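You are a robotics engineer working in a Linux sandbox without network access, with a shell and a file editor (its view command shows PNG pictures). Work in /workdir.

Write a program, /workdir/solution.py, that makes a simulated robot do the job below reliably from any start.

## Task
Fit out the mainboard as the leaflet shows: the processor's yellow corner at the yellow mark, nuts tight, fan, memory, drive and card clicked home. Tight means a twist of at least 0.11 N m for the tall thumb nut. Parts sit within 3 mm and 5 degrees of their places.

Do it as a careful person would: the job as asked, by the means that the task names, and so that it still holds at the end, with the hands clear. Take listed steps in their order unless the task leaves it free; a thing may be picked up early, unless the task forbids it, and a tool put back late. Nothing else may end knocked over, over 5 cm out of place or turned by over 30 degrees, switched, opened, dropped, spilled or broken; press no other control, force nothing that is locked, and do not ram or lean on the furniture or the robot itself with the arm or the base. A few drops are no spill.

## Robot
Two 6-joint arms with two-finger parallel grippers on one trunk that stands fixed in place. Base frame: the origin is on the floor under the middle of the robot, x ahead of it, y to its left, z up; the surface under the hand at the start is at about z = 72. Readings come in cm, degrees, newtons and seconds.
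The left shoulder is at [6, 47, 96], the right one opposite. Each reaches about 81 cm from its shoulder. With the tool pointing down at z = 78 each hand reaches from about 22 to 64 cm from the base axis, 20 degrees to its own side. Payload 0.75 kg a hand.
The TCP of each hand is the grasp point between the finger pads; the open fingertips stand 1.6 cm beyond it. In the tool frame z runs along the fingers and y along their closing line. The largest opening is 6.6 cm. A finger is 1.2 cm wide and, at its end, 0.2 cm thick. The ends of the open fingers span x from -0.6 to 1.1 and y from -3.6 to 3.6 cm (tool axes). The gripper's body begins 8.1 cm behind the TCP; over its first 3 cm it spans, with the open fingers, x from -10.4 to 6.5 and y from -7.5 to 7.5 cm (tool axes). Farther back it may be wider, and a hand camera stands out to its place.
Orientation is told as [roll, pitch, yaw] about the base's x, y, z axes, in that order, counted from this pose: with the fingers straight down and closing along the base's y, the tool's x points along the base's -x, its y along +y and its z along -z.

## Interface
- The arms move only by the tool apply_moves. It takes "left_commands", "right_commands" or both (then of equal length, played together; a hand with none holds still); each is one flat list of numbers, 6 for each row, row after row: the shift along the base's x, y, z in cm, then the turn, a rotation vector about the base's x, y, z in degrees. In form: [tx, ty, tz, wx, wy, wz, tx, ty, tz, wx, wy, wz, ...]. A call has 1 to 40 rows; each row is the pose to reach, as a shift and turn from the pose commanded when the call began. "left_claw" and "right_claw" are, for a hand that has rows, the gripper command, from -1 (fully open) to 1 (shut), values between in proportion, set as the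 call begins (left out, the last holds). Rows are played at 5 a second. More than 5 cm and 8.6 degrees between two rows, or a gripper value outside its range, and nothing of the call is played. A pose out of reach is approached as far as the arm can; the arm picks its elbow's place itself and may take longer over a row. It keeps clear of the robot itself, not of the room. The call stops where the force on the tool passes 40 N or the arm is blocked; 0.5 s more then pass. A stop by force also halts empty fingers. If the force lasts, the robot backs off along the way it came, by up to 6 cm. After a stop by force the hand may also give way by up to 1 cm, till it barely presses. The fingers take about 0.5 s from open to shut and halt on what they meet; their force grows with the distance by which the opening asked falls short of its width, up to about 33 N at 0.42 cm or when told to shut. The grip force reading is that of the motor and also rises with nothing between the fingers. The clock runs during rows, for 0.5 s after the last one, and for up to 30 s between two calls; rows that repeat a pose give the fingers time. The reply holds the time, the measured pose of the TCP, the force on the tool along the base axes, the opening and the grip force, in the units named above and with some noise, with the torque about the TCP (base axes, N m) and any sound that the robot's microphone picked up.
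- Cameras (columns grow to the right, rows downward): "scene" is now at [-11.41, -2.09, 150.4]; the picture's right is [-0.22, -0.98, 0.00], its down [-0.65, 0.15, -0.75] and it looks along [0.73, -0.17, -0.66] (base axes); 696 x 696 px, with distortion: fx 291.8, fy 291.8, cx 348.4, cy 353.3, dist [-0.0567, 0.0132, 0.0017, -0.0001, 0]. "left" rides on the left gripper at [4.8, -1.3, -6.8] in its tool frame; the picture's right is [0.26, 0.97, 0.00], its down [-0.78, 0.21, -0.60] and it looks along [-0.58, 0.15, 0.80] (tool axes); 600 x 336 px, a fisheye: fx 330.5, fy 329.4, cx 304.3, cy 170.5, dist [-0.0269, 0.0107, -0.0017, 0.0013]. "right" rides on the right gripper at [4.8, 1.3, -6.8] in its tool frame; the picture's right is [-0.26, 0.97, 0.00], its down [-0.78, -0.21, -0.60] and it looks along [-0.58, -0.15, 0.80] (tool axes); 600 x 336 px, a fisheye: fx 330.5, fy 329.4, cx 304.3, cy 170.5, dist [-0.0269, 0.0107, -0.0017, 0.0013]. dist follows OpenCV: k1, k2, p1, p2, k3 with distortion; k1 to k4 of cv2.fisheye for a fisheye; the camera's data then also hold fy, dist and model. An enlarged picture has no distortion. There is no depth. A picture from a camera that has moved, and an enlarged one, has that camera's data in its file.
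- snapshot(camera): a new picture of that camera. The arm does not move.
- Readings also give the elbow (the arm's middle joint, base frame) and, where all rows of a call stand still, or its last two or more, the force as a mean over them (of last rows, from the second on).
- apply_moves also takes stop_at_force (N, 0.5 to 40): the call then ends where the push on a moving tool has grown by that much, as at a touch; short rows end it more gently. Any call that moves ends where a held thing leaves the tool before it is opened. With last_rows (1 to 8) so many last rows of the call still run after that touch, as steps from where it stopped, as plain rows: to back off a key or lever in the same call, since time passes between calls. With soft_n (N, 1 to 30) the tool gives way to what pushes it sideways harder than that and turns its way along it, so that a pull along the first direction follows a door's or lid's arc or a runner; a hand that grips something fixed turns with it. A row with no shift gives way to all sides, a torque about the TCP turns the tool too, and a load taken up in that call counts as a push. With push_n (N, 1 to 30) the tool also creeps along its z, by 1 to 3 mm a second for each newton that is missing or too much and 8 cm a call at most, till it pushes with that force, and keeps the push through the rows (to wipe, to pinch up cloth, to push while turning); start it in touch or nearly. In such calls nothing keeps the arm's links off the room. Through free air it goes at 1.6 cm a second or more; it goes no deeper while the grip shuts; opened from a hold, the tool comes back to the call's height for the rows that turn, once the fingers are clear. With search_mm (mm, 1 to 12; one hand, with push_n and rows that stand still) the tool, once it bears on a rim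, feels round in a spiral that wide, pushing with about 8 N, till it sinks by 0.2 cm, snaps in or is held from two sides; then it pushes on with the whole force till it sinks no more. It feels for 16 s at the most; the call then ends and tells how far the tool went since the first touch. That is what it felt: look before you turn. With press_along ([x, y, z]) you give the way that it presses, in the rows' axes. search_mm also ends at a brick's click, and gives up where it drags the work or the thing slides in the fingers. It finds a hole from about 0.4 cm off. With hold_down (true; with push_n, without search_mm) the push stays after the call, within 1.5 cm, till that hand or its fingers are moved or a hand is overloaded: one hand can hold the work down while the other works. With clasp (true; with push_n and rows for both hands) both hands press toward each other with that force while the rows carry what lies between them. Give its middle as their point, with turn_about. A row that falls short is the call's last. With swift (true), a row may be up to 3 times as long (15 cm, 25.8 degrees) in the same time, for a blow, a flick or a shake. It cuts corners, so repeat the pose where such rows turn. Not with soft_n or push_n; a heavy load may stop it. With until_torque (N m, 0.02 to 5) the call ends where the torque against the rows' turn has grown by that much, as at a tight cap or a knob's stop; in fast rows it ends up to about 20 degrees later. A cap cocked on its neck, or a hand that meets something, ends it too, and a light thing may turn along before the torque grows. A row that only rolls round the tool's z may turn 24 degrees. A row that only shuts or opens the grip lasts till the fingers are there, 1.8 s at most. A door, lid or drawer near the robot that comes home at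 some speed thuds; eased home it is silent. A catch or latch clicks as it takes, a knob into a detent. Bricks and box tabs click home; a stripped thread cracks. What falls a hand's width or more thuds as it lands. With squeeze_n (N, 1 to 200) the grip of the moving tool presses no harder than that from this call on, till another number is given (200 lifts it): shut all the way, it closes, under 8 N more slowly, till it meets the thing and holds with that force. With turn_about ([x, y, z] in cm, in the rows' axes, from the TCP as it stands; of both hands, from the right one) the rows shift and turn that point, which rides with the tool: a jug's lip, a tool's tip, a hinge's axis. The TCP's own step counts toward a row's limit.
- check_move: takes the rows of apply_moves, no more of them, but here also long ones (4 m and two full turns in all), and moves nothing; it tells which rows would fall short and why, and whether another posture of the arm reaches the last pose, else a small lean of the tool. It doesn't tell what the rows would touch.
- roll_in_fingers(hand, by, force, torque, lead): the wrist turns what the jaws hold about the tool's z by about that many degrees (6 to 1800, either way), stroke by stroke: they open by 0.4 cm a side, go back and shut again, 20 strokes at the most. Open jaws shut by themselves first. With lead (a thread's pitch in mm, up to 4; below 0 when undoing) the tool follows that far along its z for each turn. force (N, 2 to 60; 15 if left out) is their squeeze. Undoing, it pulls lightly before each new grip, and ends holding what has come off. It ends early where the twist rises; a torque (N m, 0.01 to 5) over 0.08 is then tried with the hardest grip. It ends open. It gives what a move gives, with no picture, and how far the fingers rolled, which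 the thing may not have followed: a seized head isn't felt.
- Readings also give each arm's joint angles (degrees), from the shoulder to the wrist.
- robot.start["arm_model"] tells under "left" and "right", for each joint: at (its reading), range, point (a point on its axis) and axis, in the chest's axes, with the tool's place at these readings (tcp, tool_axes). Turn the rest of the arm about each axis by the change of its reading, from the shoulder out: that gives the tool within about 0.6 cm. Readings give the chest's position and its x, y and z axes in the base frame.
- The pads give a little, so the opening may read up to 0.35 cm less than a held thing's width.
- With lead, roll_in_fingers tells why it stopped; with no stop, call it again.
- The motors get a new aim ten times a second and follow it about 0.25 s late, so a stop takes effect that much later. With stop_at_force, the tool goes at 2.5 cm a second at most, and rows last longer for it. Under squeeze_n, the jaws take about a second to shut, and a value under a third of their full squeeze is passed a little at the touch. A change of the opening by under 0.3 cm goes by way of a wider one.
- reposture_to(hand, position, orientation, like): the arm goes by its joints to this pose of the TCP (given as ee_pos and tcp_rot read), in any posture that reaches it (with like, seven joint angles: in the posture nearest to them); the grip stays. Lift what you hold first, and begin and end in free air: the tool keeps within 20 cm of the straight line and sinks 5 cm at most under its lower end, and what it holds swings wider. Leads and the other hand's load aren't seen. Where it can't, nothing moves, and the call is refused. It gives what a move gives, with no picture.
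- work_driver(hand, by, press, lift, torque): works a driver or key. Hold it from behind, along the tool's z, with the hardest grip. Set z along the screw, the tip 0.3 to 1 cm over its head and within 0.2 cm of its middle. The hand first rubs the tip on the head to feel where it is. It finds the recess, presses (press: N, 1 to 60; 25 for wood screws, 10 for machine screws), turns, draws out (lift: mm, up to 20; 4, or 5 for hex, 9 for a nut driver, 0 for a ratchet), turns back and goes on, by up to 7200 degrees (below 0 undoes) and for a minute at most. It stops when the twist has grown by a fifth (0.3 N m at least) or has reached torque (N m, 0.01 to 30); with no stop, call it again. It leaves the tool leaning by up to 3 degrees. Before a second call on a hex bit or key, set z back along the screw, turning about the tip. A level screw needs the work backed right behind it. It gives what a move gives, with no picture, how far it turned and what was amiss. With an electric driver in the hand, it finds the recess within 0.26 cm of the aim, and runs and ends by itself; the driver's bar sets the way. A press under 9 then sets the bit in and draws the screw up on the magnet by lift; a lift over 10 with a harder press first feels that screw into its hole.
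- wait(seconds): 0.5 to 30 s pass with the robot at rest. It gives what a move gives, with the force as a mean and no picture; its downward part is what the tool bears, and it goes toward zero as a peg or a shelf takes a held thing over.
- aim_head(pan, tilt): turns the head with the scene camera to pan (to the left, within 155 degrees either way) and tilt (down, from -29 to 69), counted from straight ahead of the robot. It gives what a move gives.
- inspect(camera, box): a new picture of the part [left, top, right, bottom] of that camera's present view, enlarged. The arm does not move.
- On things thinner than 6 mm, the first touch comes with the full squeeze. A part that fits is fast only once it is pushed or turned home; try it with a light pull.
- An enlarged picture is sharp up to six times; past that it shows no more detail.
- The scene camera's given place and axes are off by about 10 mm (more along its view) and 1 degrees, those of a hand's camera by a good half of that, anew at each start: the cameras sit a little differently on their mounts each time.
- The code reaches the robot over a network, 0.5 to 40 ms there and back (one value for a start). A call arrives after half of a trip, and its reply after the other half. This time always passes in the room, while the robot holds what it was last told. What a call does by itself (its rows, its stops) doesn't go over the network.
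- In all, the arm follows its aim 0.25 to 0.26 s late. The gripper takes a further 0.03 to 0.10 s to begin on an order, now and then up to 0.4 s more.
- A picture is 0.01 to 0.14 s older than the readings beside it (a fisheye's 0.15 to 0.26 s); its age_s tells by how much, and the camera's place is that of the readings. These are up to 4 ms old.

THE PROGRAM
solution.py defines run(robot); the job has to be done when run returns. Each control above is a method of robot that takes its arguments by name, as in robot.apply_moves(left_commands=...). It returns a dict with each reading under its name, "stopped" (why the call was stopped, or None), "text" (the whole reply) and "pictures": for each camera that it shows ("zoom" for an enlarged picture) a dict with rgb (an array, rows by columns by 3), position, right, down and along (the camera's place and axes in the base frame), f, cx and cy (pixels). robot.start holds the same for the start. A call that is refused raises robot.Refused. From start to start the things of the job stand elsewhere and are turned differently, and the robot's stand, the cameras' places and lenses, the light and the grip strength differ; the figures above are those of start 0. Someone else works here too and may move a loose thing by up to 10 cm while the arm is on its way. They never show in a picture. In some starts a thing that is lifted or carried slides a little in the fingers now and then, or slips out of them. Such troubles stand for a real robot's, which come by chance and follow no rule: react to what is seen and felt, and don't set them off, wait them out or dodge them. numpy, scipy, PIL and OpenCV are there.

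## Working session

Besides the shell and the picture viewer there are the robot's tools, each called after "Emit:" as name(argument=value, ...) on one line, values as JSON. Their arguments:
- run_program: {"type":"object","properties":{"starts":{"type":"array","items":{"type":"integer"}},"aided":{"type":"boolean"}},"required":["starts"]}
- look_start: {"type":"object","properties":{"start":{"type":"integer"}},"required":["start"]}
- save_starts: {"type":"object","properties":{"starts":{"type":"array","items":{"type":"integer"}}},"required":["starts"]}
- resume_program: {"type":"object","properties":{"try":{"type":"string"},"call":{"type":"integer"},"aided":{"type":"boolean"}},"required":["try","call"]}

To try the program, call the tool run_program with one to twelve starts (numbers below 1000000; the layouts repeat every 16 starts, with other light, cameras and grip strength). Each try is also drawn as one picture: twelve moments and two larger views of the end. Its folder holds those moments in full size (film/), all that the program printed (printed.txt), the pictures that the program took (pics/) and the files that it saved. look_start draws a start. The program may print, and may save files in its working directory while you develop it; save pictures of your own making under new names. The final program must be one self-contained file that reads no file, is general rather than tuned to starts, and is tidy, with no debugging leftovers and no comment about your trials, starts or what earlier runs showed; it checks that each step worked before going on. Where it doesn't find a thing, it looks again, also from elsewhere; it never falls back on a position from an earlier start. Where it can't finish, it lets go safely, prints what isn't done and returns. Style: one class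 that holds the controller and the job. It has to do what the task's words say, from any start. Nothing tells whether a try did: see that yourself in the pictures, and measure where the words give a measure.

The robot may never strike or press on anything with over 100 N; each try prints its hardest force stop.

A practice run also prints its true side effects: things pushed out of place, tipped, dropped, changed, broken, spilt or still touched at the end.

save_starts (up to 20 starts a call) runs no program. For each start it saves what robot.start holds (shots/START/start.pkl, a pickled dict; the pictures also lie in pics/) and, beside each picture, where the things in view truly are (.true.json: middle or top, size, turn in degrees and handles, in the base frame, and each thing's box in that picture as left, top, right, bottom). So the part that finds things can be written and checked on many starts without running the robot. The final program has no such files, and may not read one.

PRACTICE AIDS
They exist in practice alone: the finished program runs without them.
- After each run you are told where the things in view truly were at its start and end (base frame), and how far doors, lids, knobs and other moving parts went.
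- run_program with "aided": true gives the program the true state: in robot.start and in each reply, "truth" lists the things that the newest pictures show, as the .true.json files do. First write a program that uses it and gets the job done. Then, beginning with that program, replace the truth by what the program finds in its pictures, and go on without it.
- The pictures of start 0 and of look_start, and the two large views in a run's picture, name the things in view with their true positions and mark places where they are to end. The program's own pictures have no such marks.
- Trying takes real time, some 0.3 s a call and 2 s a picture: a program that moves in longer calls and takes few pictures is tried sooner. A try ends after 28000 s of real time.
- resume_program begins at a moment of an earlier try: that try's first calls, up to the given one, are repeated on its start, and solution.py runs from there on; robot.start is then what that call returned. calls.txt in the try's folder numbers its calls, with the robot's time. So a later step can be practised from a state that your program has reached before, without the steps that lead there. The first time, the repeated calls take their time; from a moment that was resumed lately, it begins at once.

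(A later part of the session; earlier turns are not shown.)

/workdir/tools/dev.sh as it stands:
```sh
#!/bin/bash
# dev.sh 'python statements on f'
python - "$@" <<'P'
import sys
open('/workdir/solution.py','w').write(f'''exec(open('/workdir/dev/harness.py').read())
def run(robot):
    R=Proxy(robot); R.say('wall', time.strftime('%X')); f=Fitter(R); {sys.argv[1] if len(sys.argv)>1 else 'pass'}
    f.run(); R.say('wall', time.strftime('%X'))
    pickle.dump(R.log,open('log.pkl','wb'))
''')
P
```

```bash
cd /workdir; sed -n 1,330p src/g_handle.py
```

```text
    # ------------------------------------------------------------ planning

    def reach_cost(self, hand, T):
        """What it costs the arm to work at tool poses and just above them; more near where it has failed, infinite where it can't."""
        room = np.minimum(self.joints(hand, T)[1], self.joints(hand, shifted(T, 4 * Z))[1])
        failures = sum(np.exp(-((T - bad) ** 2 @ [8, 8, 8, .05]).sum(-1)) for bad in hand.shunned)
        return np.where((room > 3) & (T[..., 2, 2] < -0.5), (12 / room.clip(3)) ** 2 + 5 * failures, np.inf)

    def grasp_cost(self, hand, T):
        """The same for poses over the table, where the fingers should close along a level line."""
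        slope, lean = T[..., 2, 1], 1 + T[..., 2, 2]
        return self.reach_cost(hand, T) + np.where(np.abs(slope) < 0.55, 15 * slope ** 2 + lean, np.inf)

    def crowding(self, T, gap, but):
        """What it costs that the gripper is near other things at T; infinite where it would touch them."""
        clear = self.clearance(place(shifted(T, 0.4 * Z), gripper_points(gap)), but)
        return 0.25 / clear if clear > 0.15 else np.inf

    def ways(self, hand, thing, at, skew=0):
        """For each grasp of a thing at a pose: its least cost, and the thing's like pose and the skew that go with it."""
        kind = thing.kind
        choices = [(T, angle) for T in at @ kind.turns for angle in np.unique(np.linspace(-skew, skew, 5))]
        tools = np.array([T @ pose(turn=angle * Z) for T, angle in choices]) @ np.array([g.pose for g in kind.grasps])[:, None]
        costs = self.grasp_cost(hand, tools) + [abs(angle) / 3 for _, angle in choices]
        best = np.zeros(len(costs), int)
        for g, row in enumerate(costs):
            for best[g] in np.argsort(row)[:np.isfinite(row).sum()]:
                row[best[g]] += self.crowding(tools[g, best[g]], kind.grasps[g].gap, thing)
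                if np.isfinite(row[best[g]]):
                    break
        return Record(cost=costs[np.arange(len(costs)), best] + [g.cost for g in kind.grasps], choice=[choices[k] for k in best])

    def free_spots(self, thing, turn, period, support):
        """Poses on the blue board or the pedestal where a thing so turned has room, the handiest for both arms first."""
        kind, heights = thing.kind, height_map(self.standing(thing))
        spots = place(self.kit_pose, [(*PEDESTAL, 0)] + [(x, y, 0) for x in range(-13, 10) for y in range(-30, 31)])[:, :2]
        middle = height_at(heights, spots[:, None] + square(support, support))
        level = middle.max(1)
        firm = (middle.min(1) > level - 0.01) & ((np.abs(level - KIT_TOP) < 0.05) | (np.arange(len(spots)) == 0))
        shoulders = np.array([place(self.base, hand.arm.shoulder)[:2] for hand in self.hands])
        order = np.argsort(np.linalg.norm(spots[:, None] - shoulders, axis=2).max(1))
        yaws = np.array([pose(turn=yaw * Z) for yaw in np.arange(0, period, 15)])
        poses = np.array([pose((*spots[k], level[k])) for k in order if firm[k]])[:, None] @ yaws
        low, high = (pick(place(pose(turn=turn), kind.form.corners), 0) for pick in (np.min, np.max))
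        foot = np.array([(x, y, 0, 1) for x in np.linspace(-1, 1, 12) for y in np.linspace(-1, 1, 12)])
        foot[:, :2] *= (high - low)[:2] / 2 + 1
        under = height_at(heights, np.einsum('syij,fj->syfi', poses[..., :2, :], foot)).max(-1)
        poses = poses[under < poses[..., 2, 3] + 0.01][:200000 // (len(kind.turns) * len(kind.grasps))]
        return poses @ pose(-np.r_[(low + high)[:2] / 2, low[2]], turn)

    def by_way_of_the_table(self, thing, take, give, limit):
        """The best move that sets a thing down where it can be taken up in a better way, if it costs less than limit."""
        kind = thing.kind
        rests = [(0 * Z, 360 / len(kind.turns), 0.7)] * kind.stands + [(turn, 360, 2.2) for turn in kind.lying if thing.pose[2, 2] < 0.5]
        spots = np.array([spot for rest in rests for spot in self.free_spots(thing, *rest)])
        if not len(spots):
            return None
        tools = (spots[:, None] @ kind.turns)[:, :, None] @ np.array([grasp.pose for grasp in kind.grasps])
        there = np.stack([self.grasp_cost(hand, tools) for hand in self.hands], 1)
        ease = 0.7 * np.array([grasp.cost for grasp in kind.grasps])
        legs = [(there + np.array([way.cost - less for way in ways])[:, None]).reshape(len(spots), -1)
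                for ways, less in ((take, ease), (give, 0))]
        total = legs[0].min(1) + legs[1].min(1) + DETOUR
        for k in np.argsort(total)[:min(300, (total < limit).sum())]:
            picks = [np.unravel_index(leg[k].argmin(), there.shape[1:]) for leg in legs]
            if np.isfinite(sum(self.crowding(tools[k, t, g], kind.grasps[g].gap, thing) for _, t, g in picks)):
                h, t, g = picks[0]
                return Record(cost=total[k], h=h, g=g, to=spots[k] @ kind.turns[t], last=False, passes=[])

    def meeting(self, grasps):
        """Where the left and the right hand can both hold a thing with these grasps: its pose and the cost."""
        axes = np.array([grasp.pose[:3, 2] for grasp in grasps])
        down, across = unit(axes[0] + axes[1]), unit(axes[0] - axes[1])
        upright = inv(pose(grasps[0].pose[:3, 3], np.c_[np.cross(across, down), -across, -down]))
        poses = np.array([self.base @ pose((x, y, TABLE + 19), yaw * Z) @ pose(turn=-lean * Y) @ upright
                          for x in (28, 33, 38) for y in (-8, 0, 8) for yaw in (-25, 0, 25) for lean in (0, 15)])
        costs = sum(self.reach_cost(hand, poses @ grasp.pose) + self.reach_cost(hand, poses @ grasp.pose @ pose(-8 * Z))
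                    for hand, grasp in zip(self.hands, grasps)) / 2
        return poses[costs.argmin()], costs.min()

    def passing(self, h, firsts, take, seconds, give, limit):
        """How hand h best passes a thing to the other, given the grasps of both and their costs; None if not under limit."""
        jaws = {width: shape(gripper(width), 9) for width in {grasp.width for grasp in firsts + seconds}}
        total, best = np.add.outer(take, give) + DETOUR + 2, None
        for first, second in zip(*np.unravel_index(np.argsort(total, None), total.shape)):
            if not total[first, second] < limit:
                break
            pair = firsts[first], seconds[second]
            if abs(pair[0].pose[:3, 2] @ pair[1].pose[:3, 2]) < 0.35 and all(
                    apart(jaws[a.width], a.pose, place(b.pose @ pose(-back * Z), gripper_points(size))) > 0.4
                    for a, b in (pair, pair[::-1]) for size, back in ((b.width, 0), (b.gap, 0), (b.gap, 1.5))):
                meeting, cost = self.meeting(pair[::1 - 2 * h])
                if total[first, second] + cost < limit:
                    limit = total[first, second] + cost - 0.5
                    best = Record(cost=limit + 0.5, first=first, second=second, passes=[(meeting, pair[1])])
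        return best

    def from_hand_to_hand(self, kind, h, take, give, limit):
        """The best move in which hand h passes a thing to the other, if it costs less than limit."""
        way = self.passing(h, kind.grasps, take[h].cost, kind.grasps, give[1 - h].cost, limit)
        return way and Record(cost=way.cost, h=h, g=way.first, to=give[1 - h].choice[way.second][0], last=True, passes=way.passes)

    def there_and_back(self, kind, h, take, give, limit):
        """The best move in which the other hand holds a thing while hand h takes it anew, if it costs less than limit."""
        best = None
        for loan in kind.loans:
            there = self.passing(h, kind.grasps, take[h].cost, [loan], [loan.cost], limit - DETOUR)
            back = there and self.passing(1 - h, [loan], [0], kind.grasps, give[h].cost, limit - there.cost)
            if back:
                limit = there.cost + back.cost
                best = Record(cost=limit, h=h, g=there.first, to=give[h].choice[back.second][0], last=True,
                              passes=there.passes + back.passes)
        return best

    def plan(self, thing, goal):
        """The next move of a thing: straight to its goal, by way of the table, or from hand to hand."""
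        kind = thing.kind
        take = [self.ways(hand, thing, thing.pose, kind.skew) for hand in self.hands]
        give = [self.ways(hand, thing, goal) for hand in self.hands]
        cost = np.array([a.cost + b.cost for a, b in zip(take, give)]) - [grasp.cost for grasp in kind.grasps]
        h, g = np.unravel_index(cost.argmin(), cost.shape)
        move = Record(cost=cost[h, g], h=h, g=g, to=give[h].choice[g][0], last=True, passes=[])
        if move.cost > DETOUR:
            move = self.by_way_of_the_table(thing, take, give, move.cost) or move
        for way, worth in ((self.from_hand_to_hand, 3 * DETOUR), (self.there_and_back, 8 * DETOUR)):
            for h in (0, 1):
                move = move.cost > worth and way(kind, h, take, give, move.cost) or move
        move.thing, move.hand, move.grasp = thing, self.hands[move.h], kind.grasps[move.g]
        thing.pose, move.skew = take[move.h].choice[move.g]
        return move

    # ------------------------------------------------------------ taking and putting

    def sight(self, hand, thing, shift, turn, margin=None):
        """Looks at a thing and corrects its pose, which is known to about so many cm and degrees unless it was disturbed.

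        A lying thing that is seen as a whole may also turn out to lie the other way round."""
        corners = place(self.pose_of(thing), thing.kind.skin)
        view = self.look(hand, margin and (corners[:, None] + margin * np.r_[np.eye(3), -np.eye(3)]).reshape(-1, 3))
        prior, holder, tool = self.pose_of(thing), self.holder(thing), self.tool(hand)
        flips = [pose(thing.form.centre, 180 * axis) @ pose(-thing.form.centre) for axis in (X, Y, Z)]
        finds = []
        for guess in [prior] + [prior @ flip for flip in flips if not holder and not margin and prior[2, 2] < 0.8]:
            if holder is hand:
                covs = [spread_about(place(tool, TIP), guess, tool, [a, .05, a], [1, b, 1]) for a, b in ((shift, turn), (.6, 12))]
            else:
                covs = [spread_about(corners.mean(0), guess, np.eye(4), a, b) for a, b in ((shift, turn), (.5 + shift, 8))]
            finds.append(judge(view, thing.form, guess, *covs, self.bench + self.in_the_way(view, thing)))
        found = max(finds, key=lambda found: found.score * (1.25 if found is finds[0] else found.support > 0.95 * finds[0].support))
        self.say('sight', thing.kind.name, view.placed, found.rival, found.count, step_to(found.pose, prior))  #DEV
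        self.show(view, thing, found.pose, prior)  #DEV
        if found.support < (0.3 if holder else 0.4):
            thing.missed.append(corners.mean(0))
            raise RuntimeError(f"the {thing.kind.name} isn't where it was")
        if holder:
            thing.grip = inv(self.tool(holder)) @ found.pose
        else:
            thing.pose = found.pose
        return step_to(found.pose @ pose(thing.form.centre), prior @ pose(thing.form.centre))

    def set_gap(self, hand, gap, squeeze=200):
        hand.gap = gap
        self.command([(hand, [hand.row])], squeeze_n=squeeze)

    def set_load(self, hand, thing):
        hand.held = thing
        hand.lag[LOAD], hand.lag_doubt[LOAD], hand.lag_doubt[:, LOAD] = 0, 0, 0
        if thing:
            hand.lag[LOAD], hand.lag_doubt[LOAD, LOAD] = thing.kind.weight, (0.5 * thing.kind.weight) ** 2

    def grips(self, hand):
        return 0.8 * hand.grasp.width - 0.15 < self.reply[hand.side + '_finger_gap'] < hand.grasp.width + 0.4

    def over(self, thing, tool, more):
        """The tool's pose, drawn back till the fingertips clear a thing by so much."""
        up = approach(tool)[:, 2]
        near = place(self.pose_of(thing), thing.kind.skin) - place(tool, TIP)
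        return shifted(tool, up * ((near @ up)[np.abs(near @ approach(tool)[:, 0]) < 3].max(initial=0) + more))

    def close_on(self, hand, thing, grasp, skew=0):
        """Brings the open fingers down round a thing, looking on the way, and shuts them."""
        def target():
            return self.pose_of(thing) @ pose(turn=skew * Z) @ grasp.pose

        self.come_down(hand, self.over(thing, target(), 0.6), TIP, (.3, .3, 1))
        self.sight(hand, thing, .15, 1, 2)
        miss = self.come_down(hand, target(), TIP, (.2, min(.2, (grasp.gap - grasp.width) / 4), min(.25, thing.form.high[:, 2].max() / 3)))
        self.say('at grasp', step_to(target(), self.tool(hand)))  #DEV
        if miss < 3:
            self.set_gap(hand, 0)
        self.say('gap', self.reply[hand.side + '_finger_gap'], self.reply[hand.side + '_grip_force'])  #DEV
        if hand.gap or not self.grips(hand):
            hand.shunned.append(target())
            raise RuntimeError(f'the fingers missed the {thing.kind.name}' if miss < 3 else f"the fingers don't get round the {thing.kind.name}")
        tip = pose(TIP)
        free = step_to(inv(self.tool(hand)) @ target() @ tip, tip) * [1, 0, 1, 0, 1, 0]
        return nudge(tip, free) @ inv(grasp.pose @ tip)

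    def pick(self, move, goal):
        """Takes up a thing, unless a closer look shows it at its goal already, or calls for a new plan."""
        hand, thing = move.hand, move.thing
        hand.grasp, hand.gap = move.grasp, OPEN if move.skew else move.grasp.gap
        self.travel(hand, self.over(thing, thing.pose @ pose(turn=move.skew * Z) @ move.grasp.pose, 2.6))
        level = np.abs(thing.pose[2, :3]).max() > 0.9995
        change = self.sight(hand, thing, .5, (1, 1, 2) if level else 4)
        if self.sits(thing, goal) and not thing.kind.clicks:
            thing.done, thing.pose = True, goal
        if thing.done or np.linalg.norm(change[:3]) > 1.5 or np.linalg.norm(change[3:]) > 6:
            return
        thing.grip = self.close_on(hand, thing, move.grasp, move.skew)
        hand.source, thing.pose = self.tool(hand) @ thing.grip, None
        self.set_load(hand, thing)
        self.slide(hand, shifted(self.tool(hand), 2.5 * Z))
        self.sight(hand, thing, .1, 1, 2)
        thing.turned = thing.at_most = 0
        if place(thing.grip @ move.grasp.pose, TIP)[2] > TIP[2] + 0.55:
            self.say('SHALLOW', place(thing.grip @ move.grasp.pose, TIP) - TIP)  #DEV
            self.put_back(hand)

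    def hand_over(self, move):
        """Passes the held thing to the other hand, in free air."""
        giver, taker, thing = move.hand, self.other(move.hand), move.thing
        meeting, grasp = move.passes[0]
        taker.grasp, taker.gap = grasp, grasp.gap
        self.travel(giver, meeting @ inv(thing.grip))
        self.sight(giver, thing, .1, 1)
        self.travel(taker, self.pose_of(thing) @ grasp.pose @ pose(-8 * Z))
        self.sight(taker, thing, .6, 3)
        self.slide(taker, self.over(thing, self.pose_of(thing) @ grasp.pose, 2.5), 8)
        self.sight(taker, thing, .25, 2)
        thing.grip, taker.source = self.close_on(taker, thing, grasp), None
        move.hand, move.passes = taker, move.passes[1:]
        self.set_load(giver, None)
        self.set_load(taker, thing)
        self.set_gap(giver, giver.grasp.gap)
        self.slide(giver, self.tool(giver) @ pose(-8 * Z), 6)
        self.park(giver)
        self.sight(taker, thing, .15, 2)

    def bear_down(self, hand, to, force):
        """Lowers the held thing toward a pose and presses it down with about that force."""
        path, count = self.straight(hand, to @ inv(hand.held.grip), 2), int(force / 5) + 1
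        tip = forward(hand.arm, path[-1])[0][:3, :3] @ TIP
        lead = (lever(tip) @ jacobian(hand.arm, path[-1]))[2] * -force / (100 * DEG * STIFFNESS)
        rows = self.lead_rows(hand, path, True)[0][:-3]
        rows += [rows[-1] + lead * (k + 1) / count for k in range(count)]
        self.press(hand, rows + rows[-1:] * 2)
        self.say('down', force, step_to(to, self.pose_of(hand.held)), self.reply[hand.side + '_force'])  #DEV

    def feel_in(self, hand, force):
        """Feels round for the place right under the held thing, and pushes it in."""
        down = inv(offset(hand.error[BASE]) @ self.base)[:3, :3] @ -Z
        self.press(hand, [hand.row] * 3, push_n=force, search_mm=4, press_along=down.tolist())

    def press(self, hand, rows, **options):
        """Plays rows in touch with the mainboard."""
        self.command([(hand, rows)], **options)
        self.doubt_board(0.2 if options else 0.03)
        if not self.grips(hand):
            raise RuntimeError('the fingers lost their hold')

    def relax(self, hand):
        """Eases off till the arm is only just about to sink."""
        self.command([(hand, np.linspace(hand.row, self.aim_for(hand, hand.q, self.sinking(hand)), 4)[1:])])

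    def line_up(self, hand, to, height):
        """Brings the held thing right above a pose; most exactly where it has to enter a place of some height."""
        thing = hand.held
        self.travel(hand, shifted(to, (height + 2) * Z) @ inv(thing.grip))
        self.sight(hand, thing, .08, 1, 3)
        self.come_down(hand, shifted(to, (height + 0.9) * Z) @ inv(thing.grip), thing.grip[:3, 3], (.4, .4, .6))
        self.sight(hand, thing, .06, .7, 2)
        if height:
            self.come_down(hand, shifted(to, (height + 0.25) * Z) @ inv(thing.grip), thing.grip[:3, 3], (.1, .1, .3))
        self.say('settled', step_to(shifted(to, (height + .25) * Z), self.pose_of(thing)))  #DEV

    def let_go(self, hand):
        thing = hand.held
        self.relax(hand)
        thing.pose = self.pose_of(thing)
        self.set_load(hand, None)
        self.set_gap(hand, hand.grasp.gap)
        self.slide(hand, self.over(thing, self.tool(hand), 1))

    def sits(self, thing, goal):
        """Whether a thing is seen to be in its place; or, while it is held, so nearly that it will drop in."""
        kind, held = thing.kind, self.holder(thing) is not None
        off = min((step_to(self.pose_of(thing) @ turn, goal) for turn in kind.turns), key=lambda step: abs(step[5]))
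        if np.hypot(*off[:2]) < 2: self.say('sits', off)  #DEV
        above = max(0.85 * kind.entry, 0.38) if held else 0.55 * kind.entry
        return (np.hypot(*off[:2]) < min(0.55 * kind.entry + 0.03 * held, 0.3) and off[2] < above
                and np.hypot(*off[3:5]) < (6 if kind.screws or held else 3.5) and (abs(off[5]) < 3 or kind.screws))

    def click_home(self, hand, goal):
        """Presses the held thing down ever harder till it is heard to snap in; it feels for its place if it stays high."""
        thing = hand.held
        for force in (8, 15, 22):
            feel = force == 15 and not thing.caught and self.pose_of(thing)[2, 3] > goal[2, 3] + 0.15
            if feel:
                self.feel_in(hand, 10)
            if feel or not thing.caught:
                here = self.pose_of(thing)
                self.bear_down(hand, shifted(here, min(goal[2, 3] - here[2, 3], 0) * Z), force)
        return thing.caught

    def lay_in(self, hand, goal):
        """Sees whether the held thing is in its place; one that has far to go in feels for the place if it isn't."""
        thing = hand.held
        for feel in (thing.kind.entry > 1, False):
            self.relax(hand)
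            self.sight(hand, thing, .08, 1, 3)
            if self.sits(thing, goal) or not feel:
                return self.sits(thing, goal)
            self.feel_in(hand, 6)

    def put(self, hand, move):
        """Sets the held thing down as planned, if its grip allows; after tries that failed, a little to one side or another."""
        thing, kind = move.thing, move.thing.kind
        aim = shifted(move.to, place(pose(turn=137 * thing.tries * Z), 0.04 * min(thing.tries, 3) * X))
        if self.joints(hand, aim @ inv(thing.grip))[1] < 1:
            return self.put_back(hand)
        thing.tries += move.last
        self.line_up(hand, aim, kind.entry * move.last)
        checkpoint(self, 'lined')  #DEV
        self.bear_down(hand, aim, 1)
        if move.last and not (self.click_home(hand, move.to) if kind.clicks else self.lay_in(hand, move.to)):
            raise RuntimeError(f"the {kind.name} doesn't go home")
        self.let_go(hand)
        if not thing.caught:
```

```bash
cd /workdir; sed -n 331,610p src/g_handle.py; cat src/e_parts.py
```

```text
            self.sight(hand, thing, .15, 1.5 + 3 * kind.clicks, 2)
        if move.last and (thing.caught if kind.clicks else self.sits(thing, move.to)):
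            thing.done, thing.pose = True, move.to

    def put_back(self, hand):
        """Returns the held thing to where it came from; one that came from the other hand, to the handiest free spot."""
        thing = hand.held
        if hand.source is None:
            spots = np.concatenate([self.free_spots(thing, turn, 360, 2.2) for turn in [0 * Z] * thing.kind.stands + [*thing.kind.lying]])
            hand.source = spots[self.reach_cost(hand, spots @ inv(thing.grip)).argmin()]
        self.travel(hand, shifted(hand.source, 2.5 * Z) @ inv(thing.grip))
        self.bear_down(hand, hand.source, 1)
        self.let_go(hand)

    # ------------------------------------------------------------ screwing

    def stance(self, thing, span):
        """How best to pinch a nut and roll by the span either way, clear of the heatsink and nearly flat on the nut."""
        rolls = np.array([pose(turn=angle * Z) for angle in np.linspace(-span, span, 3 + span // 16)])
        angles = np.array([(way, lean, roll) for lean in range(0, 39, 3) for way in range(0, 360 if lean else 1, 15)
                           for roll in range(0, 360, 12)])
        poses, lean = np.tile(np.eye(4), (len(angles), 1, 1)), angles[:, 1]
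        poses[:, :3, :3] = Rotation.from_euler('ZYZ', angles, degrees=True).as_matrix() @ DOWN
        tilt = np.arcsin(np.abs(poses[:, 2] @ rolls[:, :, 1].T).max(1)) / DEG
        poses[:, :3, 3] = thing.pose[:3, 3] + np.outer(3.42 - tilt / 200, Z)
        costs = np.array([np.where(np.abs(self.joints(hand, poses)[0][:, 5]) + span < 172, 2 * self.reach_cost(hand, poses), np.inf)
                          + 1.5 * (hand is not self.move.hand) for hand in self.hands])
        costs += (lean / 15) ** 2 + np.where(tilt < 20, (tilt / 15) ** 2, np.inf) + 150 / span
        for h, k in zip(*np.unravel_index(np.argsort(costs, None)[:np.isfinite(costs).sum()], costs.shape)):
            sweep = [place(T, gripper_points(NUT_GAP) - PINCH) for T in poses[k] @ rolls]
            if self.clearance(np.concatenate(sweep), thing) > 0.45:
                self.say('stance', span, self.hands[h].side, angles[k], round(costs[h, k], 1), self.joints(self.hands[h], poses[k])[0].round())  #DEV
                return Record(cost=costs[h, k], hand=self.hands[h], pose=poses[k] @ pose(-PINCH), span=span, lean=lean[k])
        return Record(cost=np.inf)

    def swivel(self, hand, centre, angle, level):
        """Rolls the last joint to an angle, while the wrist keeps the fingers round the upright through a point.

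        If asked, the arm joins in slowly, and keeps the fingers at the point's height and their closing line level."""
        free, held = ([0, 2, 3, 4], 4) if level else ([3, 4], 2)
        q, path = hand.q.copy(), []
        for q[5] in np.linspace(q[5], angle, int(abs(angle - q[5]) / (10 if level else 24)) + 2):
            for _ in range(2):
                T, steps = self.tool(hand, q), jacobian(hand.arm, q)
                slopes = np.r_[(lever(T[:3, :3] @ PINCH) @ steps)[:3], [0.03 * np.cross(T[:3, 1], Z) @ steps[3:]]][:held, free]
                miss = np.r_[centre - place(T, PINCH), -0.03 * T[2, 1] / DEG][:held]
                q[free] += slopes.T @ np.linalg.solve(slopes @ slopes.T + 2e-4 * np.eye(held), miss)
            path.append(q.copy())
        moving = np.isin(np.arange(6), [*free, 5])
        rows = [np.where(moving, row, hand.row) for row in self.lead_rows(hand, path, False)[0]]
        if self.command([(hand, rows[:1] * 2 * (hand.gap > 0) + rows[hand.gap == 0:-3])], swift=True):
            raise RuntimeError('the hand was stopped')

    def keep_centre(self, stance, axes):
        """Brings the fingers back round a nut if they have strayed from it along the given axes."""
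        hand = stance.hand
        astray = stance.centre - place(self.tool(hand), PINCH)
        if np.linalg.norm(astray * axes) > 0.35:
            self.set_gap(hand, NUT_GAP)
            self.come_down(hand, shifted(self.tool(hand), astray), PINCH, (.2, .2, .25))

    def feel_centre(self, stance):
        """Takes a nut's centre to be between where it was seen and where the fingers that are shut on it have gone."""
        tool = self.tool(stance.hand)
        if not 1.25 < self.reply[stance.hand.side + '_finger_gap'] < 2.15:
            raise RuntimeError('the fingers slid off the nut')
        across = unit(tool[:3, 1] * [1, 1, 0])
        stance.centre = stance.centre + 0.6 * across * ((place(tool, PINCH) - stance.centre) @ across) + 0.2 * (stance.seen - stance.centre)

    def take_stance(self, thing):
        """Brings open fingers round a nut, ready for strokes of whichever span suits best."""
        spans = (161, 60, 40, 28) if thing.at_most < RUNS_FREE - 200 else (SHORT,)
        stance = min((self.stance(thing, span) for span in spans), key=lambda stance: stance.cost)
        if np.isinf(stance.cost):
            raise RuntimeError('no hand can turn the nut')
        hand = self.move.hand = stance.hand
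        hand.gap, hand.grasp = NUT_GAP, Record(gap=NUT_GAP)
        stance.centre = stance.seen = place(stance.pose, PINCH)
        rolls = np.linspace(SHORT - stance.span, stance.span - SHORT, 57)
        roll = min(rolls, key=lambda roll: abs((stance.pose @ pose(turn=roll * Z))[2, 1]) + abs(roll) / 2000)
        start = stance.pose @ pose(PINCH, roll * Z) @ pose(-PINCH)
        self.travel(hand, shifted(start, 2.5 * Z))
        self.look(hand, stance.centre + [(x, y, -3) for x, y in square(5, 5)])
        self.come_down(hand, start, PINCH, (.2, .2, .25))
        stance.level, stance.flat, stance.middle = True, hand.q[5], hand.q[5] - hand.arm.sense * roll
        return stance

    def stroke(self, thing, stance, half):
        """Turns a nut by twice so many degrees, counts how far a free one has followed, and gives the twist at the end.

        Short strokes are level and firm, and the first ones bear down. In long ones the fingers tilt, so they hold lightly."""
        hand, level = stance.hand, half < SHORT
        hand.gap, middle = NUT_GAP, stance.flat if level else stance.middle
        if level != stance.level:
            self.swivel(hand, stance.centre, stance.flat, stance.level)
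        stance.level = level
        self.keep_centre(stance, Z)
        self.swivel(hand, stance.centre, middle - hand.arm.sense * half, level)
        astray = stance.centre - place(self.tool(hand), PINCH)  #DEV
        self.keep_centre(stance, X + Y + Z)
        self.set_gap(hand, 0, 200 if level else 12)
        self.feel_centre(stance)
        before, sunk = self.tool(hand), place(self.tool(hand), PINCH)[2] - 0.15
        thing.at_most += 2 * half
        self.swivel(hand, np.r_[stance.centre[:2], sunk] if thing.turned < IS_STARTED else stance.centre,
                    middle + hand.arm.sense * half, level)
        more = np.angle(complex(*before[:2, 1]) / complex(*self.tool(hand)[:2, 1]) / np.exp(2j * half * DEG), deg=True)
        thing.turned, thing.at_most = thing.turned + 2 * half + more, thing.at_most + more
        self.doubt_board(0.03)
        torque = -self.read_tool(hand.side)[:3, 2] @ self.reply[hand.side + '_wrist_torque']
        twist = (torque - ROLL_FRICTION) / np.cos(stance.lean * DEG)
        self.say('stroke', round(2 * half), round(thing.turned), 'twist', round(twist, 3), 'astray', astray, place(self.tool(hand), PINCH) - stance.centre, stance.centre - stance.seen, 'tilt', round(self.tool(hand)[2, 1] / DEG), self.reply[hand.side + '_finger_gap'], self.reply[hand.side + '_grip_force'], self.nut_truth(thing))  #DEV
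        self.feel_centre(stance)
        return twist

    def turn_nut(self, thing, twists):
        """Starts a nut, spins it down as far as it runs free, and goes on till the fingers slip on it. Tells whether it is tight.

        A leaning hand may pry, and read more twist than it gives; so it goes on till the nut must be down."""
        stance = self.take_stance(thing)
        doubt = 0.03 + 0.22 * np.sin(stance.lean * DEG)
        for _ in range(30):
            half = min(stance.span, (RUNS_FREE - thing.at_most) / 2)
            twist = self.stroke(thing, stance, half if half > SHORT and thing.turned > IS_STARTED else SHORT - 1)
            if stance.level and thing.at_most > RUNS_FREE:
                twists.append(twist - doubt * (thing.turned < IS_DOWN))
            if max(twists[:-3], default=0) > TIGHT:
                return True
            if thing.turned > IS_DOWN + 500:
                break
        return False

    def leave_nut(self, thing):
        hand = self.move.hand
        self.set_gap(hand, NUT_GAP)
        self.doubt_board(0.1)
        self.slide(hand, shifted(self.tool(hand), max(thing.pose[2, 3] + 5.2 - place(self.tool(hand), TIP)[2], 0.5) * Z))

    def check_nut(self, thing):
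        """Makes sure that a nut is still on its stud, and as far down as was counted."""
        seat, hand = thing.pose, self.move.hand
        thing.done, thing.pose = False, shifted(seat, SCREW_TRAVEL * max(1 - thing.turned / RUNS_FREE, 0) * Z)
        self.travel(hand, self.vantage(hand, place(seat, 2 * Z), 14))
        self.sight(hand, thing, .25, 1, 2)
        off = (thing.pose - seat)[:3, 3]
        self.say('nut is at', off, thing.turned)  #DEV
        if np.hypot(*off[:2]) > 0.4:
            raise RuntimeError('the nut is off its stud')
        thing.done, thing.pose = True, seat
        if thing.turned > IS_DOWN and off[2] > 0.25:
            thing.turned = thing.at_most = RUNS_FREE * max(1 - off[2] / SCREW_TRAVEL, 0)

    def screw_down(self, thing):
        """Runs a nut down and tightens it."""
        if getattr(self, 'no_screw', 0): return  #DEV
        thing.pose, twists, tight = shifted(thing.pose, -SCREW_TRAVEL * Z), [], False
        for _ in range(10):
            try:
                tight = self.turn_nut(thing, twists)
                self.leave_nut(thing)
            except Exception as mishap:
                print(f'Tightening a nut: {mishap}')
                self.say('MISHAP', mishap if isinstance(mishap, RuntimeError) else traceback.format_exc())  #DEV
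                self.take_over(self.move.hand)
                self.leave_nut(thing)
                self.check_nut(thing)
            self.say('screw', round(thing.turned), round(thing.at_most), np.round(twists, 3))  #DEV
            if tight:
                return
            if thing.turned > IS_DOWN + 500:
                self.check_nut(thing)
            if thing.turned > IS_DOWN + 500:
                break
        print(f'The twist of a nut reads {max(twists, default=0):.2f} N m at the most.')

    # ------------------------------------------------------------ the job

    def insist(self, step, *arguments):
        """Takes a step, and takes it once more if it fails."""
        try:
            step(*arguments)
        except Exception as mishap:
            print(f'Trying again: {mishap}')
            self.say('AGAIN', mishap if isinstance(mishap, RuntimeError) else traceback.format_exc())  #DEV
            step(*arguments)

    def recover(self, patient):
        """Gets the hands clear after a mishap. Unless it is patient with a thing that is still held, it looks round anew."""
        for hand in self.hands:
            self.take_over(hand)
            if hand.held and not self.grips(hand):
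                hand.held.near = np.r_[self.pose_of(hand.held)[:2, 3], KIT_TOP]
                self.set_load(hand, None)
            if hand.gap == 0 and not hand.held:
                self.set_gap(hand, hand.grasp.gap)
            if self.clearance(place(self.tool(hand), self.body(hand))) < 1.5:
                self.slide(hand, self.raised(hand, self.tool(hand), 2.5))
        holder = next((hand for hand in self.hands if hand.held), None)
        if holder and not patient:
            self.put_back(holder)
        if not (holder and patient):
            self.park(*self.hands)
            self.look_round()

    def advance(self, kind, goal):
        """Makes the next move that brings a part of this kind to its place."""
        if not any(hand.held for hand in self.hands):
            loose = [thing for thing in self.things if thing.kind is kind and not thing.done]
            loose = [thing for thing in loose if self.occupies(thing, goal)] or loose
            self.move = min((self.plan(thing, goal) for thing in loose), key=lambda move: move.cost)
            self.say('PLAN', kind.name, self.move.hand.side, round(self.move.cost, 1), 'pitch', self.move.grasp.pitch, self.move.grasp.shift, 'skew', self.move.skew, self.move.last, [(g.width, g.pitch, g.shift) for _, g in self.move.passes])  #DEV
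            if np.isinf(self.move.cost):
                raise RuntimeError(f'no hand can get at the {kind.name}')
            self.pick(self.move, goal)
        while self.move.hand.held and self.move.passes:
            self.hand_over(self.move)
        if self.move.hand.held:
            self.put(self.move.hand, self.move)

    def install(self, kind, goal):
        """Brings a part of this kind to its place, trying again after mishaps."""
        mishaps, self.move, self.left.shunned, self.right.shunned = 0, None, [], []
        for _ in range(12):
            try:
                self.advance(kind, goal)
                if self.move.thing.done and kind.screws:
                    checkpoint(self, 'screw')  #DEV
                    self.screw_down(self.move.thing)
            except Exception as mishap:
                mishaps += 1
                print(f'Fitting the {kind.name}: {mishap}')
                self.say('MISHAP', mishap if isinstance(mishap, RuntimeError) else traceback.format_exc()); assert mishaps < 6 and self.reply['time_s'] < getattr(self, 'cap', 1700)  #DEV
                self.insist(self.recover, mishaps % 3 > 0)
            if self.move and self.move.thing.done:
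                return
        raise RuntimeError(f"the {kind.name} can't be fitted")

    def prepare(self):
        for hand in self.hands:
            self.take_over(hand)
        self.command([(hand, self.sweep(hand, hand.q, self.joints(hand, self.parking(hand))[0])) for hand in self.hands])
        self.survey(self.find_board())
        for hand in self.hands[::-1]:
            self.calibrate(hand)

    def fit_out(self):
        """Fills the places in the leaflet's order, and again where a part has come undone."""
        for _ in range(len(self.things) + 5):
            empty = [(kind, goal) for kind in self.kinds for goal in kind.places
                     if kind.name in getattr(self, 'only', [kind.name])  #DEV
                     if not any(thing.done and thing.kind is kind and self.occupies(thing, goal) for thing in self.things)]
            if empty:
                checkpoint(self, empty[0][0].name)  #DEV
                self.install(*empty[0])

    def withdraw(self):
        """Sets down whatever is still held, and takes both hands away."""
        for hand in self.hands:
            try:
                if hand.held:
                    self.take_over(hand)
                    self.put_back(hand)
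                self.set_gap(hand, max(hand.gap, hand.grasp.gap if hand.grasp else OPEN))
                self.park(hand)
            except Exception as mishap:
                print(f'Withdrawing the {hand.side} hand: {mishap}')

    def run(self):
        try:
            self.insist(self.prepare)
            self.fit_out()
        except Exception as failure:
            print(f'Giving up: {failure}')
            self.say(traceback.format_exc())  #DEV
        self.withdraw()
        missing = [thing.kind.name for thing in self.things if not thing.done]
        print('Not fitted: ' + ', '.join(missing) if missing else 'All parts are fitted.')


# ---------------------------------------------------------------- how the parts are held, and where they go

# A nut goes down its stud by so much. After so many degrees it is in the thread, is still free, and is surely down.
SCREW_TRAVEL, IS_STARTED, RUNS_FREE, IS_DOWN, TIGHT = .43, 140, 2180, 2900, .11
NUT_GAP, PINCH, SHORT = 2.3, np.array([.15, 0, 1.15]), 20


def pinches(tip, closing, width, most, approach=-Z, cost=0.0, aside=()):
    """Tool poses in a part's frame, pitched about the closing line, with the fingertips' lowest corner at tip or aside of it."""
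    found = []
    for y in (closing, -closing):
        for pitch in np.arange(-most, most + 1, 5):
            z = place(pose(turn=y * pitch), approach)
            turn = np.c_[np.cross(y, z), y, z]
            at = np.array(tip) - approach * 0.5 * abs(np.sin(pitch * DEG)) - turn @ TIP
            for shift in (0, *aside, *np.negative(aside)):
                found.append(Record(pose=pose(at + shift * np.cross(y, approach), turn), width=width,
                                    pitch=pitch, shift=shift,  #DEV
                                    gap=min(OPEN, width + 1.2), cost=cost + (pitch / 20) ** 2 + (shift / 1.5) ** 2))
    return found


def nut_pinches():
    """Tool poses round a nut's head. Those cost more in which the head hides the nut's foot from the camera."""
    return [Record(pose=pose(3.1 * Z, pitch * Y) @ pose(turn=DOWN) @ pose(.35 * Z - TIP), width=1.6, gap=2.8,
                   pitch=pitch, shift=0,  #DEV
                   cost=min((pitch / 20) ** 2, 8) + 8 * (5 < pitch < 55)) for pitch in range(-115, 116, 5)]


def lying_nut_pinches():
    """Tool poses for a nut that lies where there is little room: narrowly round its head or its stem, or end to end."""
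    return [Record(pose=pose(height * Z, side * pitch * Y) @ pose(turn=DOWN) @ pose(depth * Z - TIP), width=width, gap=width + .6,
                   pitch=side * pitch, shift=height,  #DEV
                   cost=15) for height, width, depth in ((3.1, 1.6, .3), (1.8, .9, .25), (.9, .9, .25))
            for side in (1, -1) for pitch in (50, 70, 90, 110)] + pinches((-.2, 0, 1.9), Z, 3.8, 30, -X, cost=10)


def part(name, solids, turns, home, places, entry, weight, grasps, lying=(), clicks=False, screws=False, skew=0, loans=()):
    """A kind of part. It looks the same after each of `turns` turns, and meets its place `entry` above the seat.

    It may also rest in the `lying` turns, and may be taken askew by `skew` degrees, as the fingers set it straight.
    The `loans` are grasps by which one hand holds it while the other takes it anew."""
    form = shape(solids)
    grasps = [g for g in grasps if apart(form, np.eye(4), place(g.pose, gripper_points(min(OPEN, g.width + 1)))) > 0.1]
    tilted = [(pose(turn=15 * axis) @ pose(turn=turn))[:3, :3] for turn in (0 * Z, *lying) for axis in (X, -X, Y, -Y)]
    return Record(name=name, form=form, skin=skin(form), grasps=grasps, places=[pose(at) for at in places], clicks=clicks,
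                  turns=np.array([pose(turn=360 * k / turns * Z) for k in range(turns)]), home=home,
                  rests=[([0 * Z], 360 / turns), (lying, 360), (tilted, 360)], entry=entry, weight=weight, skew=skew,
                  lying=lying, screws=screws, stands=bool(home[1, 3] > 0), loans=loans)


def parts():
    """The kinds of parts, in the leaflet's order."""
    seat, slots = np.array([*SOCKET, BOARD_TOP + .4]), BOARD_TOP + .2
    cooler, pedestal = seat + .45 * Z, pose((*PEDESTAL, KIT_TOP + 1))

    def both(tip, width, most, **more):
        return pinches(tip, X, width, most, **more) + pinches(tip, Y, width, most, **more)

    return [
        part('processor', processor(), 1, pedestal, [seat], .3, .3, both((0, 0, 0), 3.75, 35), skew=20),
        part('heatsink', heatsink(), 2, pedestal, [cooler], 1.35, 2, both((0, 0, 1), 5.64, 45, aside=[1.4]), skew=15),
        part('nut', nut(), 24, pedestal, [cooler + (x, y, .45 + SCREW_TRAVEL) for x, y in square(*STUDS)], .5, .3,
             nut_pinches() + lying_nut_pinches(), [82 * Y], screws=True),
        part('fan', fan(), 4, pedestal, [cooler + 2.4 * Z], .5, .3, pinches((0, 0, .3), Y, 5, 40), clicks=True, skew=25),
        part('stick', stick(), 1, pose((*STICK_HOLDERS[0], KIT_TOP), -90 * Z), [(*at, slots) for at in MEMORY_SLOTS], .6, .3,
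             pinches((0, 0, 2.2), Y, .7, 30, aside=[1.6])
             + [g for k in (1, -1) for g in pinches((0, .25 * k, 1.8), Z, 3.6, 35, k * Y, aside=[1.6, 3.2])],
             [90 * X, -90 * X], True, loans=[g for k in (1, -1) for g in pinches((4.6 * k, 0, 2), Y, .7, 10, -k * X)]),
        part('drive', drive(), 1, pose((*DRIVE_HOLDER, KIT_TOP)), [(*DRIVE_PORT, slots)], .6, .1,
             pinches((0, 0, 2.2), X, .8, 30) + pinches((0, 0, 2.2), Y, 2.6, 55, cost=.5)
             + [g for k in (1, -1) for g in pinches((.3 * k, 0, 1.4), Y, 2.6, 25, k * X, cost=3)]
             + [g for k in (1, -1) for g in pinches((.3 * k, 0, 1.8), Z, 3.6, 25, k * X, cost=6)], [90 * Y], True,
             loans=[g for k in (1, -1) for z in (1.3, 3) for g in pinches((0, .2 * k, z), X, .8, 10, k * Y)]),
        part('card', card(), 1, pose((*CARD_HOLDER, KIT_TOP)), [(*CARD_SLOT, slots)], .6, 1.5,
             pinches((-.7, 0, 4.4), X, 1.55, 30, aside=[1.6, 3]) + pinches((-.55, 0, 3.1), Z, 6.2, 35, -X, aside=[1.6, 3])
             + pinches((-.3, 0, 3.6), Z, 4.66, 35, X, aside=[1.6, 3]), [-90 * Y, 90 * Y], True,
             loans=pinches((-.7, -4.2, 3.4), X, 1.55, 10, Y))]
```

```bash
cd /workdir; tools/dev.sh "f.cap=2800"; cat solution.py
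```

```text
exec(open('/workdir/dev/harness.py').read())
def run(robot):
    R=Proxy(robot); R.say('wall', time.strftime('%X')); f=Fitter(R); f.cap=2800
    f.run(); R.say('wall', time.strftime('%X'))
    pickle.dump(R.log,open('log.pkl','wb'))
```

Emit:
run_program(starts=[53,95,61,57])

```text
start 53: the program ran to its end; ended at 1957 s after 1188 calls; force stops 0; side effects: none; picture: runs/049_start53/film.png
truly, at the start (base frame, cm): processor middle [47.0, 21.0, 74.4], turned -90.0 degrees; finned heatsink middle [49.9, 40.6, 74.6], turned -40.0 degrees; tall thumb nut middle [33.9, 15.9, 73.9], turned 9.0 degrees; tall thumb nut middle [43.8, 26.7, 75.1], turned -79.0 degrees; tall thumb nut middle [34.2, 28.4, 73.9], turned 176.0 degrees; tall thumb nut middle [33.9, 35.9, 73.9], turned 72.0 degrees; white heatsink fan middle [54.2, 20.9, 73.9], turned -113.0 degrees; red memory stick middle [39.9, -21.5, 75.0], turned 180.0 degrees; red memory stick middle [44.9, -21.5, 75.0], turned 180.0 degrees; plug-in drive middle [42.5, -33.0, 75.0], turned -90.0 degrees; graphics card middle [56.8, -24.5, 76.7], turned -124.0 degrees; blue kit board middle [48.5, 2.0, 73.2], turned -90.0 degrees; test mainboard middle [50.3, 2.0, 75.6], turned -90.0 degrees; mainboard leaflet middle [75.7, 13.7, 85.7], turned -90.0 degrees; computer mouse middle [75.4, -25.9, 74.1], turned -94.0 degrees
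truly, at the end (base frame, cm): finned heatsink middle [52.8, 3.5, 77.5], turned -91.0 degrees; tall thumb nut middle [55.7, -0.5, 78.4], turned -44.0 degrees; tall thumb nut middle [55.8, 7.3, 78.4], turned -66.0 degrees; tall thumb nut middle [49.8, 7.4, 78.5], turned 169.0 degrees; tall thumb nut middle [49.7, -0.4, 78.5], turned 26.0 degrees; white heatsink fan middle [52.9, 3.5, 79.2], turned -1.0 degrees; red memory stick middle [51.6, -4.7, 77.2], turned -91.0 degrees; red memory stick middle [51.6, -7.1, 77.2], turned -91.0 degrees; plug-in drive middle [42.0, -3.8, 77.2], turned -90.0 degrees; graphics card middle [42.7, 5.7, 78.9], turned -91.0 degrees; laptop battery middle [38.0, -59.0, 72.8], turned -89.0 degrees; solid state drive middle [47.0, -55.0, 72.7], turned -92.0 degrees; blue parts tray middle [42.5, -66.0, 72.9], turned -90.0 degrees; solid state drive middle [47.0, -66.5, 72.7], turned -87.0 degrees; blue brush middle [37.0, 76.3, 72.3], turned -82.0 degrees; plastic spudger middle [41.0, 76.0, 72.2], turned -94.0 degrees
The twist of a nut reads 0.07 N m at the most.
All parts are fitted.

start 95: the program ran to its end; ended at 1683 s after 888 calls; force stops 0; side effects: none; picture: runs/049_start95/film.png
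truly, at the start (base frame, cm): processor middle [42.0, 16.0, 74.4], turned -90.0 degrees; finned heatsink middle [38.5, 39.2, 74.0], turned 24.0 degrees; tall thumb nut middle [29.7, 16.6, 72.8], turned -7.0 degrees; tall thumb nut middle [34.5, 21.2, 75.1], turned -90.0 degrees; tall thumb nut middle [37.1, 25.6, 75.1], turned 23.0 degrees; tall thumb nut middle [37.4, 29.1, 75.1], turned -177.0 degrees; white heatsink fan middle [50.5, 16.0, 73.9], turned -90.0 degrees; red memory stick middle [34.9, -26.5, 75.0], turned 180.0 degrees; red memory stick middle [39.9, -26.5, 75.0], turned 180.0 degrees; plug-in drive middle [37.5, -38.0, 75.0], turned -90.0 degrees; graphics card middle [48.8, -27.0, 76.7], turned -90.0 degrees; test mainboard middle [45.3, -3.0, 75.6], turned -90.0 degrees; blue kit board middle [43.5, -3.0, 73.2], turned -90.0 degrees; mainboard leaflet middle [69.0, 9.1, 85.7], turned -92.0 degrees; computer mouse middle [70.4, -30.9, 74.1], turned -94.0 degrees
truly, at the end (base frame, cm): finned heatsink middle [47.7, -1.2, 77.5], turned 91.0 degrees; tall thumb nut middle [44.7, -5.2, 78.5], turned -99.0 degrees; tall thumb nut middle [50.5, 2.8, 78.4], turned 132.0 degrees; tall thumb nut middle [44.5, 2.6, 78.5], turned -163.0 degrees; tall thumb nut middle [50.7, -5.0, 78.4], turned 55.0 degrees; white heatsink fan middle [47.7, -1.2, 79.2], turned -179.0 degrees; red memory stick middle [46.8, -11.8, 77.2], turned -89.0 degrees; red memory stick middle [46.8, -9.4, 77.2], turned -89.0 degrees; plug-in drive middle [37.1, -8.8, 77.2], turned -87.0 degrees; graphics card middle [37.4, 0.7, 78.9], turned -89.0 degrees; laptop battery middle [33.0, -64.0, 72.8], turned -89.0 degrees; solid state drive middle [42.0, -60.0, 72.7], turned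 -92.0 degrees; blue brush middle [32.0, 71.3, 72.3], turned -82.0 degrees; plastic spudger middle [36.0, 71.0, 72.2], turned -94.0 degrees; blue parts tray middle [37.5, -71.0, 72.9], turned -90.0 degrees; alcohol pad middle [44.0, 70.0, 73.4], turned -90.0 degrees
Fitting the processor: stopped in row 13 (left hand): the held thing left the tool; the commanded pose is now the measured one
The twist of a nut reads 0.07 N m at the most.
Fitting the nut: the nut doesn't go home
Tightening a nut: the fingers slid off the nut
Fitting the card: the card doesn't go home
All parts are fitted.

start 61: the program ran to its end; ended at 2065 s after 1223 calls; force stops 0; side effects: none; picture: runs/049_start61/film.png
truly, at the start (base frame, cm): processor middle [47.0, 21.0, 74.4], turned -90.0 degrees; finned heatsink middle [50.0, 32.9, 74.6], turned 44.0 degrees; tall thumb nut middle [42.6, 21.4, 75.1], turned 28.0 degrees; tall thumb nut middle [36.8, 25.3, 75.1], turned 29.0 degrees; tall thumb nut middle [35.5, 32.2, 73.9], turned 28.0 degrees; tall thumb nut middle [40.7, 36.9, 75.1], turned -63.0 degrees; white heatsink fan middle [55.5, 21.0, 73.9], turned -90.0 degrees; red memory stick middle [39.9, -21.5, 75.0], turned 180.0 degrees; red memory stick middle [44.9, -21.5, 75.0], turned 180.0 degrees; plug-in drive middle [42.5, -33.0, 75.0], turned -90.0 degrees; graphics card middle [53.8, -22.0, 76.7], turned -90.0 degrees; blue kit board middle [48.5, 2.0, 73.2], turned -90.0 degrees; test mainboard middle [50.3, 2.0, 75.6], turned -90.0 degrees
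truly, at the end (base frame, cm): finned heatsink middle [52.6, 3.3, 77.5], turned -91.0 degrees; tall thumb nut middle [49.6, 7.2, 78.5], turned -131.0 degrees; tall thumb nut middle [55.5, -0.7, 78.4], turned -57.0 degrees; tall thumb nut middle [49.5, -0.6, 78.5], turned -35.0 degrees; tall thumb nut middle [55.6, 7.1, 78.4], turned 109.0 degrees; white heatsink fan middle [52.7, 3.3, 79.2], turned -91.0 degrees; red memory stick middle [51.3, -4.9, 77.2], turned -91.0 degrees; red memory stick middle [51.3, -7.3, 77.2], turned -91.0 degrees; plug-in drive middle [41.8, -3.9, 77.2], turned -91.0 degrees; graphics card middle [42.5, 5.6, 78.9], turned -91.0 degrees; laptop battery middle [38.0, -59.0, 72.8], turned -89.0 degrees; solid state drive middle [47.0, -55.0, 72.7], turned -92.0 degrees; blue parts tray middle [42.5, -66.0, 72.9], turned -90.0 degrees; solid state drive middle [47.0, -66.5, 72.7], turned -87.0 degrees; blue brush middle [37.0, 76.3, 72.3], turned -82.0 degrees; plastic spudger middle [41.0, 76.0, 72.2], turned -94.0 degrees
Fitting the heatsink: the heatsink doesn't go home
The twist of a nut reads 0.08 N m at the most.
Tightening a nut: the fingers slid off the nut
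All parts are fitted.

start 57: the program ran to its end; ended at 1419 s after 686 calls; force stops 0; side effects: none; picture: runs/049_start57/film.png
truly, at the start (base frame, cm): processor middle [37.0, 6.0, 74.4], turned -90.0 degrees; finned heatsink middle [41.5, 23.8, 74.6], turned 161.0 degrees; tall thumb nut middle [27.2, 0.9, 75.1], turned -165.0 degrees; tall thumb nut middle [31.2, 11.4, 75.1], turned -113.0 degrees; tall thumb nut middle [32.0, 17.0, 75.1], turned 163.0 degrees; tall thumb nut middle [26.7, 22.0, 75.1], turned -172.0 degrees; white heatsink fan middle [45.5, 6.0, 73.9], turned -90.0 degrees; red memory stick middle [29.9, -36.5, 75.0], turned 180.0 degrees; red memory stick middle [34.9, -36.5, 75.0], turned 180.0 degrees; plug-in drive middle [32.4, -48.0, 75.0], turned -90.0 degrees; graphics card middle [50.5, -36.3, 74.0], turned -102.0 degrees; test mainboard middle [40.3, -13.0, 75.6], turned -90.0 degrees; blue kit board middle [38.5, -13.0, 73.2], turned -90.0 degrees; mainboard leaflet middle [62.9, -0.7, 85.7], turned -91.0 degrees
truly, at the end (base frame, cm): finned heatsink middle [42.7, -11.5, 77.5], turned 90.0 degrees; tall thumb nut middle [45.7, -7.7, 78.4], turned 159.0 degrees; tall thumb nut middle [45.7, -15.5, 78.4], turned -34.0 degrees; tall thumb nut middle [39.7, -15.5, 78.5], turned 11.0 degrees; tall thumb nut middle [39.7, -7.7, 78.5], turned -27.0 degrees; white heatsink fan middle [42.7, -11.5, 79.2], turned 0.0 degrees; red memory stick middle [41.7, -22.2, 77.2], turned -90.0 degrees; red memory stick middle [41.7, -19.8, 77.2], turned -90.0 degrees; plug-in drive middle [32.1, -19.0, 77.2], turned -89.0 degrees; graphics card middle [32.6, -9.5, 78.9], turned -90.0 degrees; blue brush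 middle [27.0, 61.3, 72.3], turned -82.0 degrees; plastic spudger middle [31.0, 61.0, 72.2], turned -94.0 degrees; alcohol pad middle [39.0, 60.0, 73.4], turned -90.0 degrees; solid state drive middle [37.0, -70.0, 72.7], turned -92.0 degrees; laptop battery middle [28.0, -74.0, 72.8], turned -89.0 degrees; blue kit board middle [38.5, -13.0, 73.2], turned -90.0 degrees
Fitting the heatsink: stopped in row 8 (right hand): the held thing left the tool; the commanded pose is now the measured one
Fitting the nut: the nut doesn't go home
Fitting the nut: the nut doesn't go home
Fitting the nut: stopped in row 9 (left hand): the held thing left the tool; the commanded pose is now the measured one
All parts are fitted.
```

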